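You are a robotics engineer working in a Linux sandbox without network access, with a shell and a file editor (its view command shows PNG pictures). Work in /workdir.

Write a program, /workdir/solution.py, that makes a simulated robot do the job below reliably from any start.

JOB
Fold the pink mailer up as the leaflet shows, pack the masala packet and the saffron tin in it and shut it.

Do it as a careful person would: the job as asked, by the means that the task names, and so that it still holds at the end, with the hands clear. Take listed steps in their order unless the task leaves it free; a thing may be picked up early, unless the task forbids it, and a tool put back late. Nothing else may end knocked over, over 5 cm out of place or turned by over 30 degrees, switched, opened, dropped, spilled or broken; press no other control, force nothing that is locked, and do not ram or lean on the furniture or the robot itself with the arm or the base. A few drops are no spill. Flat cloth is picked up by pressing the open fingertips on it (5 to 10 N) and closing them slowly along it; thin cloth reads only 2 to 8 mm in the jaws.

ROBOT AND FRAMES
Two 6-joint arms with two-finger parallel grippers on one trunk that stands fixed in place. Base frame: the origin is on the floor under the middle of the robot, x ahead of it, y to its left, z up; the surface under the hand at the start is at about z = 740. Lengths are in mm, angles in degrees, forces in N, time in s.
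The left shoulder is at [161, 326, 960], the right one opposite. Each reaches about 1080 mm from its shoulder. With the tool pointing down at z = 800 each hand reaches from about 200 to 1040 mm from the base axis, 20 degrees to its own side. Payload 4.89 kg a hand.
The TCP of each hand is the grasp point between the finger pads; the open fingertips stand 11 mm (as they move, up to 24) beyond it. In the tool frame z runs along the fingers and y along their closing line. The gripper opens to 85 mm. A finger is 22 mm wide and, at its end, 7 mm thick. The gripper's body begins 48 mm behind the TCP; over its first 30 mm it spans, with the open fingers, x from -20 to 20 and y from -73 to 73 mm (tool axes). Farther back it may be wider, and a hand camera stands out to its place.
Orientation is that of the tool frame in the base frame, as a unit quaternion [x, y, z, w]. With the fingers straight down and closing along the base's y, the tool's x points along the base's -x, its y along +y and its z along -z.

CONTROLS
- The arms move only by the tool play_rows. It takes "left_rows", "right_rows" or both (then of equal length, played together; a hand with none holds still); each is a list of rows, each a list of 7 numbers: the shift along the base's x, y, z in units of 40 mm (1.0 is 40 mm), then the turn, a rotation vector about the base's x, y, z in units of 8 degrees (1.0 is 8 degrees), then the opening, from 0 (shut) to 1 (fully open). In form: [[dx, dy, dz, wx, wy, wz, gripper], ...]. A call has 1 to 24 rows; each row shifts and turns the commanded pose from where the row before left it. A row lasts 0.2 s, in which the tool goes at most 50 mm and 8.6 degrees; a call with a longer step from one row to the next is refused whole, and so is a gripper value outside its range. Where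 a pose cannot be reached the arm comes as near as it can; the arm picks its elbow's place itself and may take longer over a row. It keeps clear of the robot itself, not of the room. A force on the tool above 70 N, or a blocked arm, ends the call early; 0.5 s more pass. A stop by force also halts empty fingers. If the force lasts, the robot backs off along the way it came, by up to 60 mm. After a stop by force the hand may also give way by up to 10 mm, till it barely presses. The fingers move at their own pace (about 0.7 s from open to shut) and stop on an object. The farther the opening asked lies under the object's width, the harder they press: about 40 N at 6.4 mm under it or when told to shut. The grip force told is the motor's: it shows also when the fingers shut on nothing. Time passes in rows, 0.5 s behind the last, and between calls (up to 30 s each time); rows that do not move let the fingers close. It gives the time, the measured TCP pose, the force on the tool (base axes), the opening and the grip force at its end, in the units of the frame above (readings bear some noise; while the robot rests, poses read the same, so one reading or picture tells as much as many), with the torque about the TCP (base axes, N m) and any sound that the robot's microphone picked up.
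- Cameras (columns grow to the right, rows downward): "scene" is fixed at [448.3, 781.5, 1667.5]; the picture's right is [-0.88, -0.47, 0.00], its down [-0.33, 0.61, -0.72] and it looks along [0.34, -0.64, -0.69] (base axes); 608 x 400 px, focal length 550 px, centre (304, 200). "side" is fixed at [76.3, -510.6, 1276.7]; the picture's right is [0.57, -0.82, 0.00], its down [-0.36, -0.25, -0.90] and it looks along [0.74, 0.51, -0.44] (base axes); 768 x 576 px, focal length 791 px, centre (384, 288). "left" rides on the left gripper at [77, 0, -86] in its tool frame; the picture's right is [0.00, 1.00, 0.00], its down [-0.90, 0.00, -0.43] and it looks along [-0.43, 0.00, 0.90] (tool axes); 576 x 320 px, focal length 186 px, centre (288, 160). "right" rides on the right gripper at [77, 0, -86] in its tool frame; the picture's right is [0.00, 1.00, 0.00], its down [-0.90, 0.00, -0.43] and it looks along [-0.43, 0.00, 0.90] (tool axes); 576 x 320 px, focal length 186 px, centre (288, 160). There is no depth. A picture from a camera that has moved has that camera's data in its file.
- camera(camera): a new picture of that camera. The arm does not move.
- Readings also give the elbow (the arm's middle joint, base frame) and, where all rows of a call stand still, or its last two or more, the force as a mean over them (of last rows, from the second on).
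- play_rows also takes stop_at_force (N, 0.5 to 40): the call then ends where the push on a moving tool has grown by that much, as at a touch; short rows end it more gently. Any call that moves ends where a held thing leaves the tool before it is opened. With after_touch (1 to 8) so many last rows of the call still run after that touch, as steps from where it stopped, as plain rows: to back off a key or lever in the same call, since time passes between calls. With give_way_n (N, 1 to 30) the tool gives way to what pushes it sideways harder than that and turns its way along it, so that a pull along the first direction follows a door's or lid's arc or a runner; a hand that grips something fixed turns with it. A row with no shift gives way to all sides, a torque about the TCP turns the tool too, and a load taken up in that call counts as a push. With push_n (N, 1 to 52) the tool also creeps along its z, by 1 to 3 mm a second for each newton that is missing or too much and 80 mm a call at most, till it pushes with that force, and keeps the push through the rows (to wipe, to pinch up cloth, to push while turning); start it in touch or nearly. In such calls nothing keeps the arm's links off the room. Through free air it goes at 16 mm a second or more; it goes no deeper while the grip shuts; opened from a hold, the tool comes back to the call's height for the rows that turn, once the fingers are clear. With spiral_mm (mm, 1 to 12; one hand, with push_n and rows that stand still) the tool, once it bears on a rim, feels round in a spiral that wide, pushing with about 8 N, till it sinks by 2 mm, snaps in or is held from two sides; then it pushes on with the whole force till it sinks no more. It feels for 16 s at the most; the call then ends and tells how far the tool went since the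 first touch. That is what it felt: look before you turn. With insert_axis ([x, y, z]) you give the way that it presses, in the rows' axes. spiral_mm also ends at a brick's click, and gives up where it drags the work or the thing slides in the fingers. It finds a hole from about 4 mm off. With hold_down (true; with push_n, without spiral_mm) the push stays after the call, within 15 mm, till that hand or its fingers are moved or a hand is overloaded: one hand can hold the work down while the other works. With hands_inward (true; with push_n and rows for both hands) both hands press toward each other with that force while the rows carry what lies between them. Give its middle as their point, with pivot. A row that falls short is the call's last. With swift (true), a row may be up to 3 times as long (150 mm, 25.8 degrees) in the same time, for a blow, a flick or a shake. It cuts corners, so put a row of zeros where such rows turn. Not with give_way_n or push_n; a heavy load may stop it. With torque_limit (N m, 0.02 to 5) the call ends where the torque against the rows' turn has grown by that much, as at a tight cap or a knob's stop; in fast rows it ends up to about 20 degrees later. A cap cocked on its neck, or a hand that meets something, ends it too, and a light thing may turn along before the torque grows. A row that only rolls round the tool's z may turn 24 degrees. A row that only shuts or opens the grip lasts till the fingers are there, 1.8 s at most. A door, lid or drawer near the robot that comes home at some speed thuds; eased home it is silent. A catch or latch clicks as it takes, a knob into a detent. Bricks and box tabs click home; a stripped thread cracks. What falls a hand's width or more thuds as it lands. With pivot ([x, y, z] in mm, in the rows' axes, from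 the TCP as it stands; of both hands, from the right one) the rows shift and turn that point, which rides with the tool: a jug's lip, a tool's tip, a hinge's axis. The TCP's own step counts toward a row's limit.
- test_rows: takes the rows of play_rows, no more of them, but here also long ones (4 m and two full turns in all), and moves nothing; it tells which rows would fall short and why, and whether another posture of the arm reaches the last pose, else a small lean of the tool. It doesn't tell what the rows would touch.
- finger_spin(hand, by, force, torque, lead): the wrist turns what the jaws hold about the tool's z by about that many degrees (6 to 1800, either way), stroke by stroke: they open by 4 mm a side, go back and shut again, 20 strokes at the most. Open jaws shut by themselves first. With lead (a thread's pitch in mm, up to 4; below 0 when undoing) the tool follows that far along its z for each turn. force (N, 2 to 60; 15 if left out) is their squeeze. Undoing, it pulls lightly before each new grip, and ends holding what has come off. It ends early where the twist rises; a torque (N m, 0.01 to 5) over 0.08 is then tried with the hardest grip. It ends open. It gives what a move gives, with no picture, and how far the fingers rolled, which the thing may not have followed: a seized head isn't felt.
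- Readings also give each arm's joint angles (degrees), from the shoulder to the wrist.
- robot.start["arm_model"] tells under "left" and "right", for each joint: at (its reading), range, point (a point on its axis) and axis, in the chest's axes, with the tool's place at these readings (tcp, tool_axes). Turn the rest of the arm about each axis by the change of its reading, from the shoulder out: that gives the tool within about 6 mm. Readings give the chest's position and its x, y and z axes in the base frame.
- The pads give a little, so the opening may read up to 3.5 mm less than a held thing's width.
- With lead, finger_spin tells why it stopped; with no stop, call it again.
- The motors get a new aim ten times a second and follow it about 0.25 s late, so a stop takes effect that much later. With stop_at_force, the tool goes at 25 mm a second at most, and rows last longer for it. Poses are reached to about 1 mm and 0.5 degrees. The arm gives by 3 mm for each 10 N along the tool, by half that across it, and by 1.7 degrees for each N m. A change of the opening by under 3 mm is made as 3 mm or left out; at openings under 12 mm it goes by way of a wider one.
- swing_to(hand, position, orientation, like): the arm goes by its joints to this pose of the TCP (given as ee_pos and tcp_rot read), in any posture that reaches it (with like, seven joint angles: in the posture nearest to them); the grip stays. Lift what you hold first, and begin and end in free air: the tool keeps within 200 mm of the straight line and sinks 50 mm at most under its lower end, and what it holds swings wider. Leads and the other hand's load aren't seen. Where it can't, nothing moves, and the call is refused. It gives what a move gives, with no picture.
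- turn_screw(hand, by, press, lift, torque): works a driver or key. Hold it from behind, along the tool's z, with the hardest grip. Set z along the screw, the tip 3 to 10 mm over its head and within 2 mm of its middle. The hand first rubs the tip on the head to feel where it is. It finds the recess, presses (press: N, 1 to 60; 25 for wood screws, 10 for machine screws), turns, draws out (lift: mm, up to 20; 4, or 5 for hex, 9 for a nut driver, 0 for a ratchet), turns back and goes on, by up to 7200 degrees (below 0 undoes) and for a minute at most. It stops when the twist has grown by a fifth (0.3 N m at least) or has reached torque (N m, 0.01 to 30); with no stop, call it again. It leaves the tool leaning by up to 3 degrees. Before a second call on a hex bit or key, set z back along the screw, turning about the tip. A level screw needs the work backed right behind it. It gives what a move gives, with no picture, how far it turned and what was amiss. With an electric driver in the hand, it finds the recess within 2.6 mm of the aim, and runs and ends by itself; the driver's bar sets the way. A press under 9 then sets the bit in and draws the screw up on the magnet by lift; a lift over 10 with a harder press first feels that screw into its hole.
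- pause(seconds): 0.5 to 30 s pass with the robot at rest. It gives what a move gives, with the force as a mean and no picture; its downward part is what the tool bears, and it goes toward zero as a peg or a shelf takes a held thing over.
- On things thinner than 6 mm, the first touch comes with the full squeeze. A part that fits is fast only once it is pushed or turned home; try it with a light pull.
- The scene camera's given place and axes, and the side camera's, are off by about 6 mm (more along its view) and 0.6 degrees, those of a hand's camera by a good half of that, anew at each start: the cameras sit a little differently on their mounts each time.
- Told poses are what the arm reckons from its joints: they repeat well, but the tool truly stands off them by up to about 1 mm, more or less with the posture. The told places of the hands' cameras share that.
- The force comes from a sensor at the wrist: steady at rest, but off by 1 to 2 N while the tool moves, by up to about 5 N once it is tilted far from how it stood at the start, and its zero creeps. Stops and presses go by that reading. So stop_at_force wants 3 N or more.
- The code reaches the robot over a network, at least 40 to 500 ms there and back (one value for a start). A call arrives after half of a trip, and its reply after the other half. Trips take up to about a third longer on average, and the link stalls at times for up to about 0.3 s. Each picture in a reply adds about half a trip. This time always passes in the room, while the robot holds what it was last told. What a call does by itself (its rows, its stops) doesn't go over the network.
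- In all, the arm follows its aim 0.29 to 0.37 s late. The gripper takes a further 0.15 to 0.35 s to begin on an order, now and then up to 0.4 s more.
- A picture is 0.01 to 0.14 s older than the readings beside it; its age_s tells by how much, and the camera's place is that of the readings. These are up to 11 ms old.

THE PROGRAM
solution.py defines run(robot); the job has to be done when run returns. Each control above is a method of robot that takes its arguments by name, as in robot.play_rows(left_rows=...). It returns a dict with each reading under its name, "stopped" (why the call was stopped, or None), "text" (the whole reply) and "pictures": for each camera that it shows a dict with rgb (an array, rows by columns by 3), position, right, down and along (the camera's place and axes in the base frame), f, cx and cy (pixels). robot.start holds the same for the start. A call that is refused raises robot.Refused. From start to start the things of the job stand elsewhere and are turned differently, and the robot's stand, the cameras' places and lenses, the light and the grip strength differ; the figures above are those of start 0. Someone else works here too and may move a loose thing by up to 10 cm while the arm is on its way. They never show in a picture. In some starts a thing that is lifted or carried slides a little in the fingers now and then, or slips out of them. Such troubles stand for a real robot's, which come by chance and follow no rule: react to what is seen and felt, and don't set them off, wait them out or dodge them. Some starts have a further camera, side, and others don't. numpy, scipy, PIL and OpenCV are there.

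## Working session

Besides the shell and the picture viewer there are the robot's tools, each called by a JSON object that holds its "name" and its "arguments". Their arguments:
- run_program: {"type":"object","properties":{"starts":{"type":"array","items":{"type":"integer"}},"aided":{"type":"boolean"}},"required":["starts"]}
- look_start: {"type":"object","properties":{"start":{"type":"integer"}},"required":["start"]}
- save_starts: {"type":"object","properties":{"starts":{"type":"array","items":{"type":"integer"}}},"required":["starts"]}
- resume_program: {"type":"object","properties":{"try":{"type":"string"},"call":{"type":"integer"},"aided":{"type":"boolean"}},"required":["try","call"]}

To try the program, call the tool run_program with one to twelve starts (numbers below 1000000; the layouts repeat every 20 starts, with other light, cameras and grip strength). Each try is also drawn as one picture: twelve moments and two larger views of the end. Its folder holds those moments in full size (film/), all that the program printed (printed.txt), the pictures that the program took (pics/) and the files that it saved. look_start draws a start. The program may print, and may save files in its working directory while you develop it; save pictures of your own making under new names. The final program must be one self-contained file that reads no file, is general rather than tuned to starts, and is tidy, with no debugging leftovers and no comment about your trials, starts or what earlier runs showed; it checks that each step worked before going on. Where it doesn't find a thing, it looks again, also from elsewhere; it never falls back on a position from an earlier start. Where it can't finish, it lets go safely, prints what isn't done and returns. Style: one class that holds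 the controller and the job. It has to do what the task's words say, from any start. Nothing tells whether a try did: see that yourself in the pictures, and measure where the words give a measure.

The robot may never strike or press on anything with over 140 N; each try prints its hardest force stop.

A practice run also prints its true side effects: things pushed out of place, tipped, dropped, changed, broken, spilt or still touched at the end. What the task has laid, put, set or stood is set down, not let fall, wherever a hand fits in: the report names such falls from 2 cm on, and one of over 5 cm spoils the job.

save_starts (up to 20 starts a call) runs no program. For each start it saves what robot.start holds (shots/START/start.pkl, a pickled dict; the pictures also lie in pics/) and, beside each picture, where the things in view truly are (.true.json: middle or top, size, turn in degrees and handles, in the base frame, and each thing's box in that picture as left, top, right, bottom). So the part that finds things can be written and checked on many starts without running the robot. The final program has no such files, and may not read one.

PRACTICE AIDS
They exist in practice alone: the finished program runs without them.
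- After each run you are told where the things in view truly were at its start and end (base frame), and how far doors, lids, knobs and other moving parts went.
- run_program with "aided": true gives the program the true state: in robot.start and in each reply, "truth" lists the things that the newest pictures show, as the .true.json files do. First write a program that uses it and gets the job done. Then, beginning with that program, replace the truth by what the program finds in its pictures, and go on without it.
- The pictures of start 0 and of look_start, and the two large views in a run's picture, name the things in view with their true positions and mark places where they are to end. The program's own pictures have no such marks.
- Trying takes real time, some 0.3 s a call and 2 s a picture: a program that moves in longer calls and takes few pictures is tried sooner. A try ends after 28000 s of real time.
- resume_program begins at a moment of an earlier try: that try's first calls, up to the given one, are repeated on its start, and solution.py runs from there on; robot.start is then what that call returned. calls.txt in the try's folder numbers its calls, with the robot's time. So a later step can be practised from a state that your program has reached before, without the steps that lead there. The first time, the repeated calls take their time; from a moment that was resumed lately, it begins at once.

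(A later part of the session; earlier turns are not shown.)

{"name": "run_program", "arguments": {"starts": [69,70,71,72,73,74,75,76,77,78,79,80], "aided": true}}

```text
start 69: the program ran to its end; ended at 619 s after 520 calls; force stops 0; side effects: gift masala was dropped, not set down; masala packet was let fall 9 cm into its place; picture: runs/047_start69/film.png
truly, at the start (base frame, mm): pink mailer middle [730.0, -14.0, 741.0], turned -113.0 degrees; masala packet middle [890.0, 203.0, 749.0], turned 120.0 degrees; pink mailer inside top [734.0, -16.0, 743.0], turned -113.0 degrees; saffron tin middle [682.0, -319.0, 749.0], turned 155.0 degrees; pink mailer right inner wall middle [654.0, -191.0, 741.0], turned to 0.0 degrees (shut 90.0, open 0.0); pink mailer left front ear middle [695.0, 119.0, 741.0], turned to -0.0 degrees (shut 90.0, open 0.0); pink mailer right wall top middle [668.0, -158.0, 741.0], turned to 0.0 degrees (shut 90.0, open 0.0); pink mailer right outer wall middle [682.0, -125.0, 741.0], turned to -0.0 degrees (shut 90.0, open 0.0); pink mailer right back ear middle [765.0, -148.0, 741.0], turned to 0.0 degrees (shut 90.0, open 0.0); pink mailer front wall middle [651.0, 20.0, 741.0], turned to 0.0 degrees (shut 90.0, open 0.0); pink mailer left inner wall middle [806.0, 162.0, 741.0], turned to 0.0 degrees (shut 90.0, open 0.0); pink mailer left wall top middle [792.0, 130.0, 741.0], turned to 0.0 degrees (shut 90.0, open 0.0); pink mailer left outer wall middle [778.0, 97.0, 741.0], turned to -0.0 degrees (shut 90.0, open 0.0); pink mailer right lid wing middle [848.0, -175.0, 741.0], turned to 0.0 degrees (shut 90.0, open 0.0); pink mailer right front ear middle [609.0, -80.0, 741.0], turned to -0.0 degrees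 (shut 90.0, open 0.0)
truly, at the end (base frame, mm): pink mailer right wall top middle [638.0, -82.0, 806.0], turned to 90.9 degrees (shut 90.0, open 0.0); pink mailer left wall top middle [644.0, 88.0, 806.0], turned to 91.7 degrees (shut 90.0, open 0.0); pink mailer right outer wall middle [638.0, -85.0, 774.0], turned to 89.6 degrees (shut 90.0, open 0.0); pink mailer right lid wing middle [640.0, -74.0, 780.0], turned to 89.1 degrees (shut 90.0, open 0.0); pink mailer left lid wing middle [645.0, 81.0, 780.0], turned to 89.1 degrees (shut 90.0, open 0.0); pink mailer left outer wall middle [644.0, 92.0, 774.0], turned to 89.6 degrees (shut 90.0, open 0.0); pink mailer right inner wall middle [638.0, -78.0, 774.0], turned to 88.5 degrees (shut 90.0, open 0.0); pink mailer left inner wall middle [644.0, 85.0, 774.0], turned to 87.6 degrees (shut 90.0, open 0.0); pink mailer front wall middle [587.0, 5.0, 774.0], turned to 89.3 degrees (shut 90.0, open 0.0); pink mailer lid middle [641.0, 3.0, 804.0], turned to 91.5 degrees (shut 90.0, open 0.0)
truly, parts that move: pink mailer right inner wall turns from 90 (shut) to 0 (open) degrees: 0 at the start, 0 to 108.9 on the way, 88.5 at the end; pink mailer left front ear turns from 90 (shut) to 0 (open) degrees: -0 at the start, -1.2 to 158.8 on the way, 89.5 at the end; pink mailer right wall top turns from 90 (shut) to 0 (open) degrees: 0 at the start, -0.3 to 99.2 on the way, 90.9 at the end; pink mailer right outer wall turns from 90 (shut) to 0 (open) degrees: -0 at the start, -0 to 95.5 on the way, 89.6 at the end; pink mailer right back ear turns from 90 (shut) to 0 (open) degrees: 0 at the start, -0.4 to 156.5 on the way, 89.5 at the end; pink mailer front wall turns from 90 (shut) to 0 (open) degrees: 0 at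 the start, 0 to 135 on the way, 89.3 at the end; pink mailer left inner wall turns from 90 (shut) to 0 (open) degrees: 0 at the start, 0 to 108 on the way, 87.6 at the end; pink mailer left wall top turns from 90 (shut) to 0 (open) degrees: 0 at the start, -0.2 to 99.2 on the way, 91.7 at the end
tuck the lid in: INJECTED fold_wings
The mailer is folded, packed and shut.

start 70: the program ran to its end; ended at 619 s after 511 calls; force stops 0; side effects: gift saffron was dropped, not set down; saffron tin was let fall 9 cm into its place; picture: runs/047_start70/film.png
truly, at the start (base frame, mm): pink mailer middle [744.0, -82.0, 741.0], turned -112.0 degrees; masala packet middle [812.0, 245.0, 749.0], turned 65.0 degrees; pink mailer inside top [748.0, -84.0, 743.0], turned -112.0 degrees; saffron tin middle [727.0, -380.0, 749.0], turned -177.0 degrees; pink mailer left front ear middle [707.0, 51.0, 741.0], turned to -0.0 degrees (shut 90.0, open 0.0); pink mailer left inner wall middle [817.0, 96.0, 741.0], turned to 0.0 degrees (shut 90.0, open 0.0); pink mailer left wall top middle [804.0, 63.0, 741.0], turned to 0.0 degrees (shut 90.0, open 0.0); pink mailer left outer wall middle [790.0, 30.0, 741.0], turned to -0.0 degrees (shut 90.0, open 0.0); pink mailer right inner wall middle [672.0, -260.0, 741.0], turned to 0.0 degrees (shut 90.0, open 0.0); pink mailer front wall middle [665.0, -50.0, 741.0], turned to 0.0 degrees (shut 90.0, open 0.0); pink mailer right wall top middle [685.0, -227.0, 741.0], turned to 0.0 degrees (shut 90.0, open 0.0); pink mailer right outer wall middle [699.0, -194.0, 741.0], turned to -0.0 degrees (shut 90.0, open 0.0); pink mailer right back ear middle [782.0, -215.0, 741.0], turned to 0.0 degrees (shut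 90.0, open 0.0); pink mailer left back ear middle [864.0, -14.0, 741.0], turned to 0.0 degrees (shut 90.0, open 0.0); pink mailer right lid wing middle [865.0, -240.0, 741.0], turned to 0.0 degrees (shut 90.0, open 0.0); pink mailer right front ear middle [624.0, -151.0, 741.0], turned to -0.0 degrees (shut 90.0, open 0.0)
truly, at the end (base frame, mm): pink mailer right wall top middle [698.0, -89.0, 806.0], turned to 90.8 degrees (shut 90.0, open 0.0); pink mailer left wall top middle [715.0, 80.0, 806.0], turned to 90.9 degrees (shut 90.0, open 0.0); pink mailer right outer wall middle [698.0, -92.0, 774.0], turned to 89.6 degrees (shut 90.0, open 0.0); pink mailer right lid wing middle [700.0, -82.0, 780.0], turned to 89.1 degrees (shut 90.0, open 0.0); pink mailer right inner wall middle [699.0, -85.0, 774.0], turned to 88.6 degrees (shut 90.0, open 0.0); pink mailer left lid wing middle [716.0, 72.0, 780.0], turned to 89.1 degrees (shut 90.0, open 0.0); pink mailer left outer wall middle [715.0, 84.0, 774.0], turned to 89.6 degrees (shut 90.0, open 0.0); pink mailer left inner wall middle [715.0, 77.0, 774.0], turned to 88.5 degrees (shut 90.0, open 0.0); pink mailer front wall middle [653.0, 1.0, 774.0], turned to 89.3 degrees (shut 90.0, open 0.0); pink mailer tuck flap middle [656.0, 1.0, 773.0], turned to 88.1 degrees (shut 90.0, open 0.0); pink mailer lid middle [707.0, -4.0, 804.0], turned to 91.5 degrees (shut 90.0, open 0.0)
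truly, parts that move: pink mailer left front ear turns from 90 (shut) to 0 (open) degrees: -0 at the start, -1 to 157.2 on the way, 89.5 at the end; pink mailer left inner wall turns from 90 (shut) to 0 (open) degrees: 0 at the start, 0 to 109.3 on the way, 88.5 at the end; pink mailer left wall top turns from 90 (shut) to 0 (open) degrees: 0 at the start, -0.2 to 99.4 on the way, 90.9 at the end; pink mailer left outer wall turns from 90 (shut) to 0 (open) degrees: -0 at the start, -0 to 95.8 on the way, 89.6 at the end; pink mailer right inner wall turns from 90 (shut) to 0 (open) degrees: 0 at the start, 0 to 98.7 on the way, 88.6 at the end; pink mailer front wall turns from 90 (shut) to 0 (open) degrees: 0 at the start, 0 to 134.8 on the way, 89.3 at the end; pink mailer right wall top turns from 90 (shut) to 0 (open) degrees: 0 at the start, -0.2 to 99.3 on the way, 90.8 at the end; pink mailer right outer wall turns from 90 (shut) to 0 (open) degrees: -0 at the start, -0 to 95.6 on the way, 89.6 at the end
The mailer is folded, packed and shut.

start 71: the program ran to its end; ended at 681 s after 498 calls; force stops 0; side effects: none; picture: runs/047_start71/film.png
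truly, at the start (base frame, mm): pink mailer middle [819.0, -128.0, 741.0], turned 32.0 degrees; masala packet middle [998.0, 270.0, 749.0], turned 46.0 degrees; pink mailer inside top [817.0, -125.0, 743.0], turned 32.0 degrees; saffron tin middle [915.0, -360.0, 749.0], turned -171.0 degrees; pink mailer tuck flap middle [685.0, 86.0, 741.0], turned to -0.0 degrees (shut 90.0, open 0.0); pink mailer left inner wall middle [656.0, -230.0, 741.0], turned to -0.0 degrees (shut 90.0, open 0.0); pink mailer lid middle [728.0, 17.0, 741.0], turned to -0.0 degrees (shut 90.0, open 0.0); pink mailer left front ear middle [771.0, -258.0, 741.0], turned to -0.0 degrees (shut 90.0, open 0.0); pink mailer left lid wing middle [642.0, -36.0, 741.0], turned to 0.0 degrees (shut 90.0, open 0.0); pink mailer left wall top middle [686.0, -211.0, 741.0], turned to -0.0 degrees (shut 90.0, open 0.0); pink mailer right lid wing middle [813.0, 71.0, 741.0], turned to 0.0 degrees (shut 90.0, open 0.0); pink mailer left outer wall middle [716.0, -192.0, 741.0], turned to -0.0 degrees (shut 90.0, open 0.0); pink mailer back wall middle [773.0, -55.0, 741.0], turned to -0.0 degrees (shut 90.0, open 0.0); pink mailer left back ear middle [681.0, -114.0, 741.0], turned to 0.0 degrees (shut 90.0, open 0.0)
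truly, at the end (base frame, mm): pink mailer right wall top middle [750.0, -90.0, 807.0], turned to 88.9 degrees (shut 90.0, open 0.0); pink mailer left wall top middle [748.0, 81.0, 806.0], turned to 91.3 degrees (shut 90.0, open 0.0); pink mailer right outer wall middle [750.0, -93.0, 774.0], turned to 89.6 degrees (shut 90.0, open 0.0); pink mailer left outer wall middle [747.0, 84.0, 774.0], turned to 89.6 degrees (shut 90.0, open 0.0); pink mailer left lid wing middle [749.0, 73.0, 780.0], turned to 89.1 degrees (shut 90.0, open 0.0); pink mailer right inner wall middle [750.0, -86.0, 775.0], turned to 90.5 degrees (shut 90.0, open 0.0); pink mailer left inner wall middle [748.0, 77.0, 774.0], turned to 88.1 degrees (shut 90.0, open 0.0); pink mailer front wall middle [694.0, -5.0, 774.0], turned to 89.3 degrees (shut 90.0, open 0.0); pink mailer lid middle [749.0, -5.0, 804.0], turned to 91.5 degrees (shut 90.0, open 0.0)
truly, parts that move: pink mailer tuck flap turns from 90 (shut) to 0 (open) degrees: -0 at the start, -0 to 115.8 on the way, 88.1 at the end; pink mailer left inner wall turns from 90 (shut) to 0 (open) degrees: -0 at the start, -0 to 110.1 on the way, 88.1 at the end; pink mailer lid turns from 90 (shut) to 0 (open) degrees: -0 at the start, -2.4 to 91.5 on the way, 91.5 at the end; pink mailer left front ear turns from 90 (shut) to 0 (open) degrees: -0 at the start, -0.7 to 161.1 on the way, 89.5 at the end; pink mailer left lid wing turns from 90 (shut) to 0 (open) degrees: 0 at the start, -0.6 to 94.5 on the way, 89.1 at the end; pink mailer left wall top turns from 90 (shut) to 0 (open) degrees: -0 at the start, -0.2 to 99.3 on the way, 91.3 at the end; pink mailer right lid wing turns from 90 (shut) to 0 (open) degrees: 0 at the start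, 0 to 97.1 on the way, 89.1 at the end; pink mailer left outer wall turns from 90 (shut) to 0 (open) degrees: -0 at the start, -0 to 96.5 on the way, 89.6 at the end
The mailer is folded, packed and shut.

start 72: the program ran to its end; ended at 692 s after 454 calls; force stops 0; side effects: none; picture: runs/047_start72/film.png
truly, at the start (base frame, mm): pink mailer middle [743.0, 6.0, 741.0], turned -120.0 degrees; masala packet middle [795.0, 307.0, 749.0], turned 122.0 degrees; pink mailer inside top [746.0, 4.0, 743.0], turned -120.0 degrees; saffron tin middle [808.0, -295.0, 749.0], turned -176.0 degrees; pink mailer right inner wall middle [647.0, -160.0, 741.0], turned to 0.0 degrees (shut 90.0, open 0.0); pink mailer right wall top middle [665.0, -129.0, 741.0], turned to 0.0 degrees (shut 90.0, open 0.0); pink mailer right back ear middle [762.0, -130.0, 741.0], turned to 0.0 degrees (shut 90.0, open 0.0); pink mailer right lid wing middle [841.0, -167.0, 741.0], turned to 0.0 degrees (shut 90.0, open 0.0); pink mailer right outer wall middle [683.0, -98.0, 741.0], turned to -0.0 degrees (shut 90.0, open 0.0); pink mailer left front ear middle [724.0, 143.0, 741.0], turned to -0.0 degrees (shut 90.0, open 0.0); pink mailer right front ear middle [615.0, -45.0, 741.0], turned to -0.0 degrees (shut 90.0, open 0.0); pink mailer back wall middle [818.0, -37.0, 741.0], turned to -0.0 degrees (shut 90.0, open 0.0); pink mailer lid middle [892.0, -79.0, 741.0], turned to -0.0 degrees (shut 90.0, open 0.0); pink mailer front wall middle [668.0, 49.0, 741.0], turned to 0.0 degrees (shut 90.0, open 0.0); pink mailer left inner wall middle [839.0, 173.0, 741.0], turned to 0.0 degrees (shut 90.0, open 0.0); pink mailer left wall top middle [821.0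, 142.0, 741.0], turned to 0.0 degrees (shut 90.0, open 0.0)
truly, at the end (base frame, mm): pink mailer right wall top middle [642.0, -85.0, 807.0], turned to 90.1 degrees (shut 90.0, open 0.0); pink mailer left wall top middle [647.0, 86.0, 807.0], turned to 90.3 degrees (shut 90.0, open 0.0); pink mailer right outer wall middle [641.0, -88.0, 774.0], turned to 89.6 degrees (shut 90.0, open 0.0); pink mailer right lid wing middle [643.0, -77.0, 780.0], turned to 89.1 degrees (shut 90.0, open 0.0); pink mailer right inner wall middle [642.0, -81.0, 775.0], turned to 89.2 degrees (shut 90.0, open 0.0); pink mailer left lid wing middle [649.0, 78.0, 780.0], turned to 89.1 degrees (shut 90.0, open 0.0); pink mailer left outer wall middle [648.0, 89.0, 774.0], turned to 89.6 degrees (shut 90.0, open 0.0); pink mailer left inner wall middle [647.0, 82.0, 775.0], turned to 89.1 degrees (shut 90.0, open 0.0); pink mailer front wall middle [590.0, 2.0, 774.0], turned to 89.3 degrees (shut 90.0, open 0.0); pink mailer lid middle [645.0, 0.0, 804.0], turned to 91.5 degrees (shut 90.0, open 0.0)
truly, parts that move: pink mailer right inner wall turns from 90 (shut) to 0 (open) degrees: 0 at the start, 0 to 106.9 on the way, 89.2 at the end; pink mailer right wall top turns from 90 (shut) to 0 (open) degrees: 0 at the start, -0.3 to 98.9 on the way, 90.1 at the end; pink mailer right back ear turns from 90 (shut) to 0 (open) degrees: 0 at the start, -0.4 to 155.2 on the way, 89.5 at the end; pink mailer right lid wing turns from 90 (shut) to 0 (open) degrees: 0 at the start, -0.3 to 95.9 on the way, 89.1 at the end; pink mailer right outer wall turns from 90 (shut) to 0 (open) degrees: -0 at the start, -0 to 95.7 on the way, 89.6 at the end; pink mailer left front ear turns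 from 90 (shut) to 0 (open) degrees: -0 at the start, -0 to 155.8 on the way, 89.5 at the end; pink mailer right front ear turns from 90 (shut) to 0 (open) degrees: -0 at the start, -0 to 157.2 on the way, 89.5 at the end; pink mailer back wall turns from 90 (shut) to 0 (open) degrees: -0 at the start, -0 to 134.4 on the way, 91.2 at the end
The mailer is folded, packed and shut.

start 73: the program ran to its end; ended at 583 s after 444 calls; force stops 0; side effects: none; picture: runs/047_start73/film.png
truly, at the start (base frame, mm): pink mailer middle [744.0, -123.0, 741.0], turned -66.0 degrees; masala packet middle [672.0, 368.0, 749.0], turned 178.0 degrees; pink mailer inside top [748.0, -122.0, 743.0], turned -66.0 degrees; saffron tin middle [707.0, -341.0, 749.0], turned 14.0 degrees; pink mailer left inner wall middle [665.0, 52.0, 741.0], turned to 0.0 degrees (shut 90.0, open 0.0); pink mailer left wall top middle [679.0, 20.0, 741.0], turned to 0.0 degrees (shut 90.0, open 0.0); pink mailer right front ear middle [711.0, -257.0, 741.0], turned to -0.0 degrees (shut 90.0, open 0.0); pink mailer left outer wall middle [694.0, -13.0, 741.0], turned to -0.0 degrees (shut 90.0, open 0.0); pink mailer left back ear middle [777.0, 11.0, 741.0], turned to 0.0 degrees (shut 90.0, open 0.0); pink mailer right wall top middle [808.0, -266.0, 741.0], turned to 0.0 degrees (shut 90.0, open 0.0); pink mailer right outer wall middle [794.0, -234.0, 741.0], turned to -0.0 degrees (shut 90.0, open 0.0); pink mailer right inner wall middle [823.0, -298.0, 741.0], turned to 0.0 degrees (shut 90.0, open 0.0); pink mailer front wall middle [665.0, -159.0, 741.0], turned to 0.0 degrees (shut 90.0, open 0.0); pink mailer left lid wing middle [859.0, 39.0, 741.0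], turned to 0.0 degrees (shut 90.0, open 0.0); pink mailer left front ear middle [622.0, -59.0, 741.0], turned to -0.0 degrees (shut 90.0, open 0.0); pink mailer right back ear middle [866.0, -187.0, 741.0], turned to 0.0 degrees (shut 90.0, open 0.0)
truly, at the end (base frame, mm): pink mailer middle [647.0, -1.0, 741.0], turned -91.0 degrees; pink mailer right wall top middle [645.0, -86.0, 806.0], turned to 90.6 degrees (shut 90.0, open 0.0); pink mailer left wall top middle [649.0, 84.0, 807.0], turned to 90.2 degrees (shut 90.0, open 0.0); pink mailer right lid wing middle [646.0, -78.0, 780.0], turned to 89.1 degrees (shut 90.0, open 0.0); pink mailer right outer wall middle [645.0, -89.0, 774.0], turned to 89.6 degrees (shut 90.0, open 0.0); pink mailer right inner wall middle [645.0, -82.0, 774.0], turned to 88.8 degrees (shut 90.0, open 0.0); pink mailer left lid wing middle [650.0, 77.0, 780.0], turned to 89.1 degrees (shut 90.0, open 0.0); pink mailer left outer wall middle [649.0, 88.0, 774.0], turned to 89.6 degrees (shut 90.0, open 0.0); pink mailer left inner wall middle [649.0, 81.0, 775.0], turned to 89.2 degrees (shut 90.0, open 0.0); pink mailer front wall middle [592.0, 1.0, 774.0], turned to 89.3 degrees (shut 90.0, open 0.0); pink mailer tuck flap middle [595.0, 0.0, 773.0], turned to 88.1 degrees (shut 90.0, open 0.0); pink mailer lid middle [647.0, -1.0, 804.0], turned to 91.5 degrees (shut 90.0, open 0.0)
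truly, parts that move: pink mailer left inner wall turns from 90 (shut) to 0 (open) degrees: 0 at the start, 0 to 110 on the way, 89.2 at the end; pink mailer left wall top turns from 90 (shut) to 0 (open) degrees: 0 at the start, -0.2 to 99.3 on the way, 90.2 at the end; pink mailer right front ear turns from 90 (shut) to 0 (open) degrees: -0 at the start, -1.3 to 157.3 on the way, 89.5 at the end; pink mailer left outer wall turns from 90 (shut) to 0 (open) degrees: -0 at the start, -0.1 to 96.1 on the way, 89.6 at the end; pink mailer left back ear turns from 90 (shut) to 0 (open) degrees: 0 at the start, -0.4 to 155.7 on the way, 89.5 at the end; pink mailer right wall top turns from 90 (shut) to 0 (open) degrees: 0 at the start, -0.3 to 99.3 on the way, 90.6 at the end; pink mailer right outer wall turns from 90 (shut) to 0 (open) degrees: -0 at the start, -0 to 95.7 on the way, 89.6 at the end; pink mailer right inner wall turns from 90 (shut) to 0 (open) degrees: 0 at the start, 0 to 108.5 on the way, 88.8 at the end
The mailer is folded, packed and shut.

start 74: the program ran to its end; ended at 617 s after 476 calls; force stops 0; side effects: none; picture: runs/047_start74/film.png
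truly, at the start (base frame, mm): pink mailer middle [817.0, -49.0, 741.0], turned 131.0 degrees; masala packet middle [792.0, 262.0, 749.0], turned -102.0 degrees; pink mailer inside top [814.0, -52.0, 743.0], turned 131.0 degrees; saffron tin middle [868.0, -378.0, 749.0], turned 48.0 degrees; pink mailer tuck flap middle [626.0, -214.0, 741.0], turned to -0.0 degrees (shut 90.0, open 0.0); pink mailer left lid wing middle [753.0, -238.0, 741.0], turned to 0.0 degrees (shut 90.0, open 0.0); pink mailer lid middle [687.0, -161.0, 741.0], turned to -0.0 degrees (shut 90.0, open 0.0); pink mailer left back ear middle [824.0, -187.0, 741.0], turned to 0.0 degrees (shut 90.0, open 0.0); pink mailer right inner wall middle [692.0, 96.0, 741.0], turned to 0.0 degrees (shut 90.0, open 0.0); pink mailer back wall middle [751.0, -106.0, 741.0], turned to -0.0 degrees (shut 90.0, open 0.0); pink mailer right wall top middle [715.0, 70.0, 741.0], turned to 0.0 degrees (shut 90.0, open 0.0); pink mailer right lid wing middle [621.0, -85.0, 741.0], turned to 0.0 degrees (shut 90.0, open 0.0); pink mailer right outer wall middle [738.0, 42.0, 741.0], turned to -0.0 degrees (shut 90.0, open 0.0); pink mailer right back ear middle [682.0, -22.0, 741.0], turned to 0.0 degrees (shut 90.0, open 0.0); pink mailer right front ear middle [811.0, 89.0, 741.0], turned to -0.0 degrees (shut 90.0, open 0.0); pink mailer left outer wall middle [896.0, -141.0, 741.0], turned to -0.0 degrees (shut 90.0, open 0.0)
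truly, at the end (base frame, mm): pink mailer right wall top middle [696.0, -85.0, 806.0], turned to 91.3 degrees (shut 90.0, open 0.0); pink mailer left wall top middle [701.0, 85.0, 807.0], turned to 89.5 degrees (shut 90.0, open 0.0); pink mailer right outer wall middle [696.0, -89.0, 774.0], turned to 89.6 degrees (shut 90.0, open 0.0); pink mailer right lid wing middle [698.0, -78.0, 780.0], turned to 89.1 degrees (shut 90.0, open 0.0); pink mailer left lid wing middle [702.0, 77.0, 780.0], turned to 89.1 degrees (shut 90.0, open 0.0); pink mailer left outer wall middle [701.0, 88.0, 774.0], turned to 89.6 degrees (shut 90.0, open 0.0); pink mailer right inner wall middle [696.0, -82.0, 774.0], turned to 88.1 degrees (shut 90.0, open 0.0); pink mailer left inner wall middle [701.0, 81.0, 775.0], turned to 89.8 degrees (shut 90.0, open 0.0); pink mailer front wall middle [644.0, 2.0, 774.0], turned to 89.3 degrees (shut 90.0, open 0.0); pink mailer lid middle [699.0, 0.0, 804.0], turned to 91.5 degrees (shut 90.0, open 0.0); pink mailer back wall middle [752.0, -2.0, 774.0], turned to 91.1 degrees (shut 90.0, open 0.0)
truly, parts that move: pink mailer tuck flap turns from 90 (shut) to 0 (open) degrees: -0 at the start, -0 to 115.9 on the way, 88.1 at the end; pink mailer left lid wing turns from 90 (shut) to 0 (open) degrees: 0 at the start, -1.1 to 95.7 on the way, 89.1 at the end; pink mailer lid turns from 90 (shut) to 0 (open) degrees: -0 at the start, -2.6 to 91.5 on the way, 91.5 at the end; pink mailer left back ear turns from 90 (shut) to 0 (open) degrees: 0 at the start, -0.3 to 155.1 on the way, 89.5 at the end; pink mailer right inner wall turns from 90 (shut) to 0 (open) degrees: 0 at the start, 0 to 108.8 on the way, 88.1 at the end; pink mailer back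 wall turns from 90 (shut) to 0 (open) degrees: -0 at the start, -0.1 to 134.4 on the way, 91.1 at the end; pink mailer right wall top turns from 90 (shut) to 0 (open) degrees: 0 at the start, -0.2 to 99.2 on the way, 91.3 at the end; pink mailer right lid wing turns from 90 (shut) to 0 (open) degrees: 0 at the start, 0 to 96.2 on the way, 89.1 at the end
The mailer is folded, packed and shut.

start 75: the program ran to its end; ended at 564 s after 459 calls; force stops 0; side effects: none; picture: runs/047_start75/film.png
truly, at the start (base frame, mm): pink mailer middle [765.0, 0.0, 741.0], turned -62.0 degrees; masala packet middle [925.0, 355.0, 749.0], turned 72.0 degrees; pink mailer inside top [768.0, 2.0, 743.0], turned -62.0 degrees; saffron tin middle [729.0, -289.0, 749.0], turned 132.0 degrees; pink mailer right front ear middle [740.0, -136.0, 741.0], turned to -0.0 degrees (shut 90.0, open 0.0); pink mailer front wall middle [689.0, -40.0, 741.0], turned to 0.0 degrees (shut 90.0, open 0.0); pink mailer right inner wall middle [854.0, -170.0, 741.0], turned to 0.0 degrees (shut 90.0, open 0.0); pink mailer right wall top middle [838.0, -139.0, 741.0], turned to 0.0 degrees (shut 90.0, open 0.0); pink mailer right outer wall middle [821.0, -107.0, 741.0], turned to -0.0 degrees (shut 90.0, open 0.0); pink mailer left inner wall middle [675.0, 170.0, 741.0], turned to 0.0 degrees (shut 90.0, open 0.0); pink mailer left wall top middle [692.0, 139.0, 741.0], turned to 0.0 degrees (shut 90.0, open 0.0); pink mailer left front ear middle [639.0, 57.0, 741.0], turned to -0.0 degrees (shut 90.0, open 0.0); pink mailer left outer wall middle [709.0, 107.0, 741.0], turned to -0.0 degrees (shut 90.0, open 0.0); pink mailer right back ear middle [891.0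, -56.0, 741.0], turned to 0.0 degrees (shut 90.0, open 0.0)
truly, at the end (base frame, mm): pink mailer right wall top middle [696.0, -85.0, 807.0], turned to 89.5 degrees (shut 90.0, open 0.0); pink mailer left wall top middle [700.0, 85.0, 807.0], turned to 89.7 degrees (shut 90.0, open 0.0); pink mailer right outer wall middle [696.0, -88.0, 774.0], turned to 89.6 degrees (shut 90.0, open 0.0); pink mailer left lid wing middle [702.0, 78.0, 780.0], turned to 89.1 degrees (shut 90.0, open 0.0); pink mailer right inner wall middle [696.0, -81.0, 775.0], turned to 89.9 degrees (shut 90.0, open 0.0); pink mailer left outer wall middle [700.0, 89.0, 774.0], turned to 89.6 degrees (shut 90.0, open 0.0); pink mailer left inner wall middle [700.0, 82.0, 775.0], turned to 89.6 degrees (shut 90.0, open 0.0); pink mailer front wall middle [644.0, 2.0, 774.0], turned to 89.3 degrees (shut 90.0, open 0.0); pink mailer lid middle [698.0, 0.0, 804.0], turned to 91.5 degrees (shut 90.0, open 0.0)
truly, parts that move: pink mailer right front ear turns from 90 (shut) to 0 (open) degrees: -0 at the start, -0.9 to 156.5 on the way, 89.5 at the end; pink mailer front wall turns from 90 (shut) to 0 (open) degrees: 0 at the start, 0 to 134.8 on the way, 89.3 at the end; pink mailer right inner wall turns from 90 (shut) to 0 (open) degrees: 0 at the start, 0 to 109.8 on the way, 89.9 at the end; pink mailer right wall top turns from 90 (shut) to 0 (open) degrees: 0 at the start, -0.3 to 99.2 on the way, 89.5 at the end; pink mailer right outer wall turns from 90 (shut) to 0 (open) degrees: -0 at the start, -0 to 96.3 on the way, 89.6 at the end; pink mailer left inner wall turns from 90 (shut) to 0 (open) degrees: 0 at the start, 0 to 109.1 on the way, 89.6 at the end; pink mailer left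 wall top turns from 90 (shut) to 0 (open) degrees: 0 at the start, -0.2 to 99.3 on the way, 89.7 at the end; pink mailer left front ear turns from 90 (shut) to 0 (open) degrees: -0 at the start, -0.9 to 157.1 on the way, 89.5 at the end
The mailer is folded, packed and shut.

start 76: the program ran to its end; ended at 529 s after 442 calls; force stops 0; side effects: none; picture: runs/047_start76/film.png
truly, at the start (base frame, mm): pink mailer middle [735.0, 29.0, 741.0], turned -69.0 degrees; masala packet middle [851.0, 347.0, 749.0], turned -101.0 degrees; pink mailer inside top [739.0, 30.0, 743.0], turned -69.0 degrees; saffron tin middle [782.0, -314.0, 749.0], turned 38.0 degrees; pink mailer right front ear middle [694.0, -103.0, 741.0], turned to -0.0 degrees (shut 90.0, open 0.0); pink mailer right inner wall middle [803.0, -151.0, 741.0], turned to 0.0 degrees (shut 90.0, open 0.0); pink mailer right wall top middle [790.0, -118.0, 741.0], turned to 0.0 degrees (shut 90.0, open 0.0); pink mailer right outer wall middle [778.0, -84.0, 741.0], turned to -0.0 degrees (shut 90.0, open 0.0); pink mailer front wall middle [654.0, -1.0, 741.0], turned to 0.0 degrees (shut 90.0, open 0.0)
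truly, at the end (base frame, mm): pink mailer right wall top middle [697.0, -85.0, 807.0], turned to 90.2 degrees (shut 90.0, open 0.0); pink mailer left wall top middle [700.0, 85.0, 807.0], turned to 89.6 degrees (shut 90.0, open 0.0); pink mailer right lid wing middle [699.0, -78.0, 780.0], turned to 89.1 degrees (shut 90.0, open 0.0); pink mailer right outer wall middle [697.0, -89.0, 774.0], turned to 89.6 degrees (shut 90.0, open 0.0); pink mailer left lid wing middle [702.0, 77.0, 780.0], turned to 89.1 degrees (shut 90.0, open 0.0); pink mailer left outer wall middle [700.0, 88.0, 774.0], turned to 89.6 degrees (shut 90.0, open 0.0); pink mailer right inner wall middle [697.0, -82.0, 775.0], turned to 89.2 degrees (shut 90.0, open 0.0); pink mailer left inner wall middle [700.0, 81.0, 775.0], turned to 89.7 degrees (shut 90.0, open 0.0); pink mailer front wall middle [644.0, 1.0, 774.0], turned to 89.3 degrees (shut 90.0, open 0.0); pink mailer lid middle [699.0, 0.0, 804.0], turned to 91.5 degrees (shut 90.0, open 0.0)
truly, parts that move: pink mailer right front ear turns from 90 (shut) to 0 (open) degrees: -0 at the start, -1.1 to 155.9 on the way, 89.5 at the end; pink mailer right inner wall turns from 90 (shut) to 0 (open) degrees: 0 at the start, 0 to 107.5 on the way, 89.2 at the end; pink mailer right wall top turns from 90 (shut) to 0 (open) degrees: 0 at the start, -0.3 to 99.3 on the way, 90.2 at the end; pink mailer right outer wall turns from 90 (shut) to 0 (open) degrees: -0 at the start, -0 to 95.8 on the way, 89.6 at the end; pink mailer front wall turns from 90 (shut) to 0 (open) degrees: 0 at the start, 0 to 134.9 on the way, 89.3 at the end; pink mailer left back ear turns from 90 (shut) to 0 (open) degrees: 0 at the start, -0.4 to 153.9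 on the way, 89.5 at the end; pink mailer left wall top turns from 90 (shut) to 0 (open) degrees: 0 at the start, -0.3 to 99.2 on the way, 89.6 at the end; pink mailer left outer wall turns from 90 (shut) to 0 (open) degrees: -0 at the start, -0 to 95.8 on the way, 89.6 at the end
The mailer is folded, packed and shut.

start 77: the program ran to its end; ended at 568 s after 455 calls; force stops 0; side effects: none; picture: runs/047_start77/film.png
truly, at the start (base frame, mm): pink mailer middle [746.0, -22.0, 741.0], turned -115.0 degrees; masala packet middle [736.0, 315.0, 749.0], turned -145.0 degrees; pink mailer inside top [750.0, -24.0, 743.0], turned -115.0 degrees; saffron tin middle [823.0, -350.0, 749.0], turned -1.0 degrees; pink mailer left front ear middle [715.0, 112.0, 741.0], turned to -0.0 degrees (shut 90.0, open 0.0); pink mailer right inner wall middle [665.0, -197.0, 741.0], turned to 0.0 degrees (shut 90.0, open 0.0); pink mailer front wall middle [668.0, 14.0, 741.0], turned to 0.0 degrees (shut 90.0, open 0.0); pink mailer right wall top middle [680.0, -165.0, 741.0], turned to 0.0 degrees (shut 90.0, open 0.0); pink mailer left wall top middle [813.0, 120.0, 741.0], turned to 0.0 degrees (shut 90.0, open 0.0); pink mailer left outer wall middle [798.0, 87.0, 741.0], turned to -0.0 degrees (shut 90.0, open 0.0); pink mailer left inner wall middle [828.0, 152.0, 741.0], turned to 0.0 degrees (shut 90.0, open 0.0); pink mailer right outer wall middle [695.0, -132.0, 741.0], turned to -0.0 degrees (shut 90.0, open 0.0); pink mailer right back ear middle [778.0, -157.0, 741.0], turned to 0.0 degrees (shut 90.0, open 0.0); pink mailer right front ear middle [623.0, -85.0, 741.0], turned to -0.0 degrees (shut 90.0, open 0.0); pink mailer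 right lid wing middle [859.0, -186.0, 741.0], turned to 0.0 degrees (shut 90.0, open 0.0); pink mailer left back ear middle [870.0, 40.0, 741.0], turned to 0.0 degrees (shut 90.0, open 0.0)
truly, at the end (base frame, mm): pink mailer right wall top middle [692.0, -84.0, 806.0], turned to 90.9 degrees (shut 90.0, open 0.0); pink mailer left wall top middle [697.0, 86.0, 807.0], turned to 90.1 degrees (shut 90.0, open 0.0); pink mailer right outer wall middle [692.0, -88.0, 774.0], turned to 89.6 degrees (shut 90.0, open 0.0); pink mailer right lid wing middle [694.0, -77.0, 780.0], turned to 89.1 degrees (shut 90.0, open 0.0); pink mailer right inner wall middle [692.0, -80.0, 774.0], turned to 88.5 degrees (shut 90.0, open 0.0); pink mailer left lid wing middle [698.0, 78.0, 780.0], turned to 89.1 degrees (shut 90.0, open 0.0); pink mailer left outer wall middle [697.0, 89.0, 774.0], turned to 89.6 degrees (shut 90.0, open 0.0); pink mailer left inner wall middle [697.0, 82.0, 775.0], turned to 89.3 degrees (shut 90.0, open 0.0); pink mailer front wall middle [640.0, 2.0, 774.0], turned to 89.3 degrees (shut 90.0, open 0.0); pink mailer lid middle [695.0, 1.0, 804.0], turned to 91.5 degrees (shut 90.0, open 0.0)
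truly, parts that move: pink mailer left front ear turns from 90 (shut) to 0 (open) degrees: -0 at the start, -0.9 to 158.3 on the way, 89.5 at the end; pink mailer right inner wall turns from 90 (shut) to 0 (open) degrees: 0 at the start, 0 to 109.8 on the way, 88.5 at the end; pink mailer front wall turns from 90 (shut) to 0 (open) degrees: 0 at the start, 0 to 134.8 on the way, 89.3 at the end; pink mailer right wall top turns from 90 (shut) to 0 (open) degrees: 0 at the start, -0.4 to 99.2 on the way, 90.9 at the end; pink mailer left wall top turns from 90 (shut) to 0 (open) degrees: 0 at the start, -0.2 to 99.3 on the way, 90.1 at the end; pink mailer left outer wall turns from 90 (shut) to 0 (open) degrees: -0 at the start, -0 to 95.7 on the way, 89.6 at the end; pink mailer left inner wall turns from 90 (shut) to 0 (open) degrees: 0 at the start, 0 to 105.7 on the way, 89.3 at the end; pink mailer right outer wall turns from 90 (shut) to 0 (open) degrees: -0 at the start, -0 to 95.8 on the way, 89.6 at the end
The mailer is folded, packed and shut.

start 78: the program ran to its end; ended at 619 s after 469 calls; force stops 0; side effects: none; picture: runs/047_start78/film.png
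truly, at the start (base frame, mm): pink mailer middle [805.0, 92.0, 741.0], turned 151.0 degrees; masala packet middle [837.0, 305.0, 749.0], turned -86.0 degrees; pink mailer inside top [803.0, 89.0, 743.0], turned 151.0 degrees; saffron tin middle [829.0, -378.0, 749.0], turned -178.0 degrees; pink mailer tuck flap middle [683.0, -129.0, 741.0], turned to -0.0 degrees (shut 90.0, open 0.0); pink mailer right inner wall middle [637.0, 185.0, 741.0], turned to 0.0 degrees (shut 90.0, open 0.0); pink mailer right wall top middle [668.0, 168.0, 741.0], turned to 0.0 degrees (shut 90.0, open 0.0); pink mailer lid middle [722.0, -58.0, 741.0], turned to -0.0 degrees (shut 90.0, open 0.0); pink mailer right outer wall middle [700.0, 151.0, 741.0], turned to -0.0 degrees (shut 90.0, open 0.0); pink mailer right front ear middle [751.0, 219.0, 741.0], turned to -0.0 degrees (shut 90.0, open 0.0); pink mailer left lid wing middle [811.0, -107.0, 741.0], turned to 0.0 degrees (shut 90.0, open 0.0); pink mailer right lid wing middle [634.0, -9.0, 741.0], turned to 0.0 degrees (shut 90.0, open 0.0); pink mailer right back ear middle [669.0, 70.0, 741.0], turned to 0.0 degrees (shut 90.0, open 0.0); pink mailer back wall middle [763.0, 16.0, 741.0], turned to -0.0 degrees (shut 90.0, open 0.0); pink mailer left back ear middle [859.0, -35.0, 741.0], turned to 0.0 degrees (shut 90.0, open 0.0)
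truly, at the end (base frame, mm): pink mailer right wall top middle [648.0, -86.0, 806.0], turned to 90.9 degrees (shut 90.0, open 0.0); pink mailer left wall top middle [649.0, 85.0, 807.0], turned to 89.9 degrees (shut 90.0, open 0.0); pink mailer right lid wing middle [649.0, -78.0, 780.0], turned to 89.1 degrees (shut 90.0, open 0.0); pink mailer right outer wall middle [648.0, -89.0, 774.0], turned to 89.6 degrees (shut 90.0, open 0.0); pink mailer left lid wing middle [651.0, 77.0, 780.0], turned to 89.1 degrees (shut 90.0, open 0.0); pink mailer left outer wall middle [649.0, 88.0, 774.0], turned to 89.6 degrees (shut 90.0, open 0.0); pink mailer right inner wall middle [648.0, -82.0, 774.0], turned to 88.5 degrees (shut 90.0, open 0.0); pink mailer left inner wall middle [649.0, 81.0, 775.0], turned to 89.5 degrees (shut 90.0, open 0.0); pink mailer front wall middle [594.0, 0.0, 774.0], turned to 89.3 degrees (shut 90.0, open 0.0); pink mailer tuck flap middle [597.0, 0.0, 773.0], turned to 88.1 degrees (shut 90.0, open 0.0); pink mailer lid middle [649.0, -1.0, 804.0], turned to 91.5 degrees (shut 90.0, open 0.0); pink mailer back wall middle [702.0, -1.0, 774.0], turned to 91.0 degrees (shut 90.0, open 0.0)
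truly, parts that move: pink mailer tuck flap turns from 90 (shut) to 0 (open) degrees: -0 at the start, -0 to 115.1 on the way, 88.1 at the end; pink mailer right inner wall turns from 90 (shut) to 0 (open) degrees: 0 at the start, 0 to 108.6 on the way, 88.5 at the end; pink mailer right wall top turns from 90 (shut) to 0 (open) degrees: 0 at the start, -0.3 to 99.3 on the way, 90.9 at the end; pink mailer lid turns from 90 (shut) to 0 (open) degrees: -0 at the start, -1.7 to 91.5 on the way, 91.5 at the end; pink mailer right outer wall turns from 90 (shut) to 0 (open) degrees: -0 at the start, -0 to 95.4 on the way, 89.6 at the end; pink mailer right front ear turns from 90 (shut) to 0 (open) degrees: -0 at the start, -0.7 to 156 on the way, 89.5 at the end; pink mailer left lid wing turns from 90 (shut) to 0 (open) degrees: 0 at the start, -0.6 to 95.4 on the way, 89.1 at the end; pink mailer right lid wing turns from 90 (shut) to 0 (open) degrees: 0 at the start, -0.2 to 95.9 on the way, 89.1 at the end
The mailer is folded, packed and shut.

start 79: the program ran to its end; ended at 624 s after 429 calls; force stops 0; side effects: none; picture: runs/047_start79/film.png
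truly, at the start (base frame, mm): pink mailer middle [738.0, 51.0, 741.0], turned -103.0 degrees; masala packet middle [955.0, 361.0, 749.0], turned -166.0 degrees; pink mailer inside top [741.0, 51.0, 743.0], turned -103.0 degrees; saffron tin middle [786.0, -242.0, 749.0], turned 154.0 degrees; pink mailer right front ear middle [630.0, -35.0, 741.0], turned to -0.0 degrees (shut 90.0, open 0.0); pink mailer right inner wall middle [694.0, -136.0, 741.0], turned to 0.0 degrees (shut 90.0, open 0.0); pink mailer right wall top middle [702.0, -101.0, 741.0], turned to 0.0 degrees (shut 90.0, open 0.0); pink mailer right outer wall middle [710.0, -66.0, 741.0], turned to -0.0 degrees (shut 90.0, open 0.0); pink mailer front wall middle [654.0, 71.0, 741.0], turned to 0.0 degrees (shut 90.0, open 0.0); pink mailer right back ear middle [796.0, -74.0, 741.0], turned to 0.0 degrees (shut 90.0, open 0.0); pink mailer back wall middle [822.0, 32.0, 741.0], turned to -0.0 degrees (shut 90.0, open 0.0)
truly, at the end (base frame, mm): pink mailer right wall top middle [702.0, -86.0, 806.0], turned to 90.8 degrees (shut 90.0, open 0.0); pink mailer left wall top middle [701.0, 84.0, 807.0], turned to 89.6 degrees (shut 90.0, open 0.0); pink mailer right outer wall middle [702.0, -90.0, 774.0], turned to 89.6 degrees (shut 90.0, open 0.0); pink mailer left outer wall middle [701.0, 87.0, 774.0], turned to 89.6 degrees (shut 90.0, open 0.0); pink mailer left lid wing middle [702.0, 76.0, 780.0], turned to 89.1 degrees (shut 90.0, open 0.0); pink mailer right inner wall middle [702.0, -83.0, 774.0], turned to 88.6 degrees (shut 90.0, open 0.0); pink mailer left inner wall middle [701.0, 80.0, 775.0], turned to 89.8 degrees (shut 90.0, open 0.0); pink mailer front wall middle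 [647.0, -2.0, 774.0], turned to 89.3 degrees (shut 90.0, open 0.0); pink mailer lid middle [702.0, -1.0, 804.0], turned to 91.5 degrees (shut 90.0, open 0.0)
truly, parts that move: pink mailer right front ear turns from 90 (shut) to 0 (open) degrees: -0 at the start, -0.6 to 158.6 on the way, 89.5 at the end; pink mailer right inner wall turns from 90 (shut) to 0 (open) degrees: 0 at the start, 0 to 106.8 on the way, 88.6 at the end; pink mailer right wall top turns from 90 (shut) to 0 (open) degrees: 0 at the start, -0.2 to 99.3 on the way, 90.8 at the end; pink mailer right outer wall turns from 90 (shut) to 0 (open) degrees: -0 at the start, -0 to 95.9 on the way, 89.6 at the end; pink mailer front wall turns from 90 (shut) to 0 (open) degrees: 0 at the start, 0 to 134.6 on the way, 89.3 at the end; pink mailer right back ear turns from 90 (shut) to 0 (open) degrees: 0 at the start, -0.7 to 155.9 on the way, 89.5 at the end; pink mailer back wall turns from 90 (shut) to 0 (open) degrees: -0 at the start, -0 to 134.6 on the way, 91.2 at the end; pink mailer left wall top turns from 90 (shut) to 0 (open) degrees: 0 at the start, -0.1 to 99.1 on the way, 89.6 at the end
The mailer is folded, packed and shut.

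start 80: the program ran to its end; ended at 634 s after 487 calls; force stops 0; side effects: none; picture: runs/047_start80/film.png
truly, at the start (base frame, mm): pink mailer middle [784.0, -75.0, 741.0], turned 28.0 degrees; masala packet middle [1009.0, 354.0, 749.0], turned 14.0 degrees; pink mailer inside top [782.0, -71.0, 743.0], turned 28.0 degrees; saffron tin middle [863.0, -256.0, 749.0], turned -104.0 degrees; pink mailer left inner wall middle [615.0, -166.0, 741.0], turned to -0.0 degrees (shut 90.0, open 0.0); pink mailer left wall top middle [646.0, -150.0, 741.0], turned to -0.0 degrees (shut 90.0, open 0.0); pink mailer left front ear middle [729.0, -202.0, 741.0], turned to -0.0 degrees (shut 90.0, open 0.0); pink mailer left outer wall middle [678.0, -132.0, 741.0], turned to -0.0 degrees (shut 90.0, open 0.0); pink mailer left back ear middle [648.0, -52.0, 741.0], turned to 0.0 degrees (shut 90.0, open 0.0); pink mailer front wall middle [825.0, -151.0, 741.0], turned to 0.0 degrees (shut 90.0, open 0.0); pink mailer left lid wing middle [614.0, 28.0, 741.0], turned to 0.0 degrees (shut 90.0, open 0.0)
truly, at the end (base frame, mm): pink mailer right wall top middle [698.0, -85.0, 807.0], turned to 90.1 degrees (shut 90.0, open 0.0); pink mailer left wall top middle [701.0, 86.0, 806.0], turned to 90.9 degrees (shut 90.0, open 0.0); pink mailer right outer wall middle [698.0, -88.0, 774.0], turned to 89.6 degrees (shut 90.0, open 0.0); pink mailer right lid wing middle [700.0, -77.0, 780.0], turned to 89.1 degrees (shut 90.0, open 0.0); pink mailer left lid wing middle [702.0, 78.0, 780.0], turned to 89.1 degrees (shut 90.0, open 0.0); pink mailer left outer wall middle [701.0, 89.0, 774.0], turned to 89.6 degrees (shut 90.0, open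 0.0); pink mailer right inner wall middle [698.0, -81.0, 775.0], turned to 89.3 degrees (shut 90.0, open 0.0); pink mailer left inner wall middle [701.0, 82.0, 774.0], turned to 88.4 degrees (shut 90.0, open 0.0); pink mailer front wall middle [645.0, 1.0, 774.0], turned to 89.3 degrees (shut 90.0, open 0.0); pink mailer lid middle [700.0, 1.0, 804.0], turned to 91.5 degrees (shut 90.0, open 0.0)
truly, parts that move: pink mailer left inner wall turns from 90 (shut) to 0 (open) degrees: -0 at the start, -0 to 107.6 on the way, 88.4 at the end; pink mailer left wall top turns from 90 (shut) to 0 (open) degrees: -0 at the start, -0.3 to 99.2 on the way, 90.9 at the end; pink mailer left front ear turns from 90 (shut) to 0 (open) degrees: -0 at the start, -0.3 to 159.1 on the way, 89.5 at the end; pink mailer left outer wall turns from 90 (shut) to 0 (open) degrees: -0 at the start, -0 to 96.1 on the way, 89.6 at the end; pink mailer left back ear turns from 90 (shut) to 0 (open) degrees: 0 at the start, -0.5 to 155.1 on the way, 89.5 at the end; pink mailer front wall turns from 90 (shut) to 0 (open) degrees: 0 at the start, 0 to 134.4 on the way, 89.3 at the end; pink mailer left lid wing turns from 90 (shut) to 0 (open) degrees: 0 at the start, -0.3 to 96 on the way, 89.1 at the end; pink mailer right lid wing turns from 90 (shut) to 0 (open) degrees: 0 at the start, 0 to 95.3 on the way, 89.1 at the end
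The mailer is folded, packed and shut.
```

```bash
cd /workdir && cp job.py job_v047.py; python3 sm.py 047 | cut -c1-520; python3 - <<'E'
import re
s=open('/workdir/pm.py').read(); print(s)
E
```

```text
047_start69 fails {1: 1, 2: 1, 12: 2, 13: 2} walls ['89', '87'] seats 6 err [3.3, 0.9, 0.7]
    saf [14.1 17.4 -3.6] true [14. 17.2 12. ] -30 | saf [46.5 19.1 0.1] true [45.8 19.6 12. ] -29 | [13] DROP -45 | mas [-45.6 -8.2 -1.5] true [-45.1 -7.2 12. ] -1 | mas [-15.3  4.2 -1.6] true [-15.2  4.9 12. ] -1 | [15]  Stuck INJECTED fold_wings
047_start70 fails {1: 1, 2: 1, 12: 1, 13: 4} walls ['88', '87'] seats 6 err [2.3, 1.2, 0.7]
    [12] DROP 65 | saf [ 46.9 -12.5 -2.6] true [ 46.4 -12.7 12. ] 0 | [13] DROP -95 | mas [-19.5  1.7  0.1] true [-19.5  2.9 12. ] -0
047_start71 fails {1: 1, 2: 1, 12: 2, 13: 1} walls ['89', '87'] seats 6 err [2.5, 1.8, 0.8]
    saf [15.2 18.5 1.8] true [14.7 17.6 12. ] 8 | saf [44.7 19.3 -0.3] true [44.5 18.7 12. ] 8 | mas [-17.4 -0.6  0.7] true [-19.3  1.4 12. ] 0
047_start72 fails {2: 1, 12: 2, 13: 1} walls ['89', '89'] seats 6 err [2.0, 1.0, 0.5]
    saf [13.3 18.1 0.3] true [14.7 17.3 12. ] -1 | saf [45.8 20.8 1.5] true [46.3 19.7 12. ] -1 | mas [-19.1  2.5 -0.4] true [-18.7  3.6 12. ] -0
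047_start73 fails {2: 1, 12: 2, 13: 1} walls ['89', '87'] seats 6 err [2.2, 1.1, 0.7]
    saf [14.8 18.6 5.9] true [14.7 16.7 12. ] 11 | saf [45.8 20.1 3.5] true [45.7 18.3 12. ] 11 | mas [-18.2  2.4 -0.8] true [-18.1  4.1 12. ] 0
047_start74 fails {1: 1, 2: 1, 12: 2, 13: 1} walls ['88', '87'] seats 6 err [1.9, 0.5, 0.6]
    saf [14.5 17.5 3.2] true [14.7 17.3 12. ] 47 | saf [45.2 20.9 3.1] true [45.5 19.6 12. ] 47 | mas [-20.3  2.3  0.1] true [-18.4  3.5 12. ] -0
047_start75 fails {2: 1, 12: 2, 13: 1} walls ['88', '86'] seats 6 err [2.6, 0.5, 0.5]
    saf [14.2 18.4 1.2] true [14.7 17.3 12. ] -57 | saf [45.4 19.7 4. ] true [45.7 18.5 12. ] -56 | mas [-17.6  2.3 -0.2] true [-18.3  4.2 12. ] -1
047_start76 fails {1: 1, 12: 2, 13: 1} walls ['89', '88'] seats 6 err [2.7, 0.7, 0.6]
    saf [14.3 17.1 -0.4] true [14.5 15.6 12. ] 30 | saf [44.7 20.7 0.7] true [44. 19.5 12. ] 30 | mas [-19.  2.7  0.1] true [-19.  4.6 12. ] -0
047_start77 fails {2: 1, 12: 2, 13: 1} walls ['89', '88'] seats 6 err [2.7, 1.0, 0.6]
    saf [14.4 18.1 -1.8] true [15.2 16.8 12. ] -5 | saf [45.4 19.5 -0.1] true [45.8 18.5 12. ] -5 | mas [-19.2  0.8 -1.3] true [-18.3  2.1 12. ] 0
047_start78 fails {1: 1, 12: 2, 13: 1} walls ['88', '86'] seats 6 err [1.9, 0.9, 0.6]
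    saf [14. 19.  3.5] true [13.4 17. 12. ] -1 | saf [45.9 20.3 0.4] true [45.4 18.9 12. ] -1 | mas [-18.3  2.4 -0.3] true [-18.8  3.7 12. ] 0
047_start79 fails {2: 1, 12: 2, 13: 1} walls ['89', '88'] seats 6 err [2.0, 0.6, 1.0]
    saf [14.8 18.3 -1.7] true [15.7 17.3 12. ] -34 | saf [45.3 20.5 0.6] true [45.3 19.1 12. ] -33 | mas [-19.1  0.9  0.5] true [-19.  2.6 12. ] 0
047_start80 fails {1: 1, 2: 1, 12: 2, 13: 1} walls ['89', '87'] seats 6 err [2.3, 0.7, 0.7]
    saf [15.1 18.7 2.9] true [14.5 17.8 12. ] 69 | saf [44.9 19.6 0.5] true [44.4 19. 12. ] 69 | mas [-17.9  1.  1.1] true [-18.8  2.4 12. ] 0
import glob,json,pickle,sys,time,numpy as np,job
from job import *
rng=np.random.default_rng(1)
class M(Job):
    def __init__(s,m,edge):
        s.mailer={**FLAT,'tipped':0,**m}; s.edge=edge; s.n=0; s.shoulder={'left':np.array([60,420.]),'right':np.array([60,-420.])}; s.off=0; s.tr=[]
    def look(s): pass
    def slide(s,ways):
        s.n+=1; f=1-np.clip(rng.normal(.26,.07,2),.1,.45)
        T=np.array([[p[0][:2] for p in ways[h]] for h in HANDS]); P=T[:,0].copy()
        for k in range(1,T.shape[1]):
            Q=P+(T[:,k]-T[:,k-1])*f[:,None]; a,b=P[1]-P[0],Q[1]-Q[0]; d=np.degrees(np.arctan2(b[1],b[0])-np.arctan2(a[1],a[0])); d=wrap(d)
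            R=about_z(d); c=np.array([s.mailer['x'],s.mailer['y']]); c=Q.mean(0)+R.apply([*(c-P.mean(0)),0])[:2]
            s.mailer.update(x=c[0],y=c[1],yaw=s.mailer['yaw']+d); P=T[:,k].copy()
        s.off+=sum(not on_blank(s.local(np.array([*p,TABLE]))) for p in P); s.tr.append((round(s.mailer['x']-s.edge),round(s.mailer['y']),round(wrap(s.mailer['yaw']))))
lay=[]
for d in sorted(glob.glob('runs/04[12]_*')):
    c=pickle.load(open(d+'/d/01_survey.pkl','rb')); lay.append(({k:c['mailer'][k] for k in('x','y','yaw')},c['edge']))
print(sorted({round(e) for _,e in lay}))
t=time.time(); N=[]
for m,e in lay:
    j=M(m,e); ok=j.place(); N.append(j.n); print(round(m['yaw']),round(e),ok,j.n,j.off,end=' | ')
print(); res=[]
for i in range(500):
    m,e=lay[i%len(lay)]; a=rng.uniform(0,360); r=rng.uniform(50,100); yaw=m['yaw']+rng.uniform(-15,15); c=(m['x']+r*cos(a),m['y']+r*sin(a))
    j=M(dict(x=c[0],y=c[1],yaw=yaw),e); ok=j.place() or j.place(); res.append((ok,j.n,j.off))
    if not ok or j.n>11: print(ok,e,round(c[0]-e),round(c[1]),round(yaw),j.tr[:14])
res=np.array(res); print(res.mean(0),res.max(0),time.time()-t)
```

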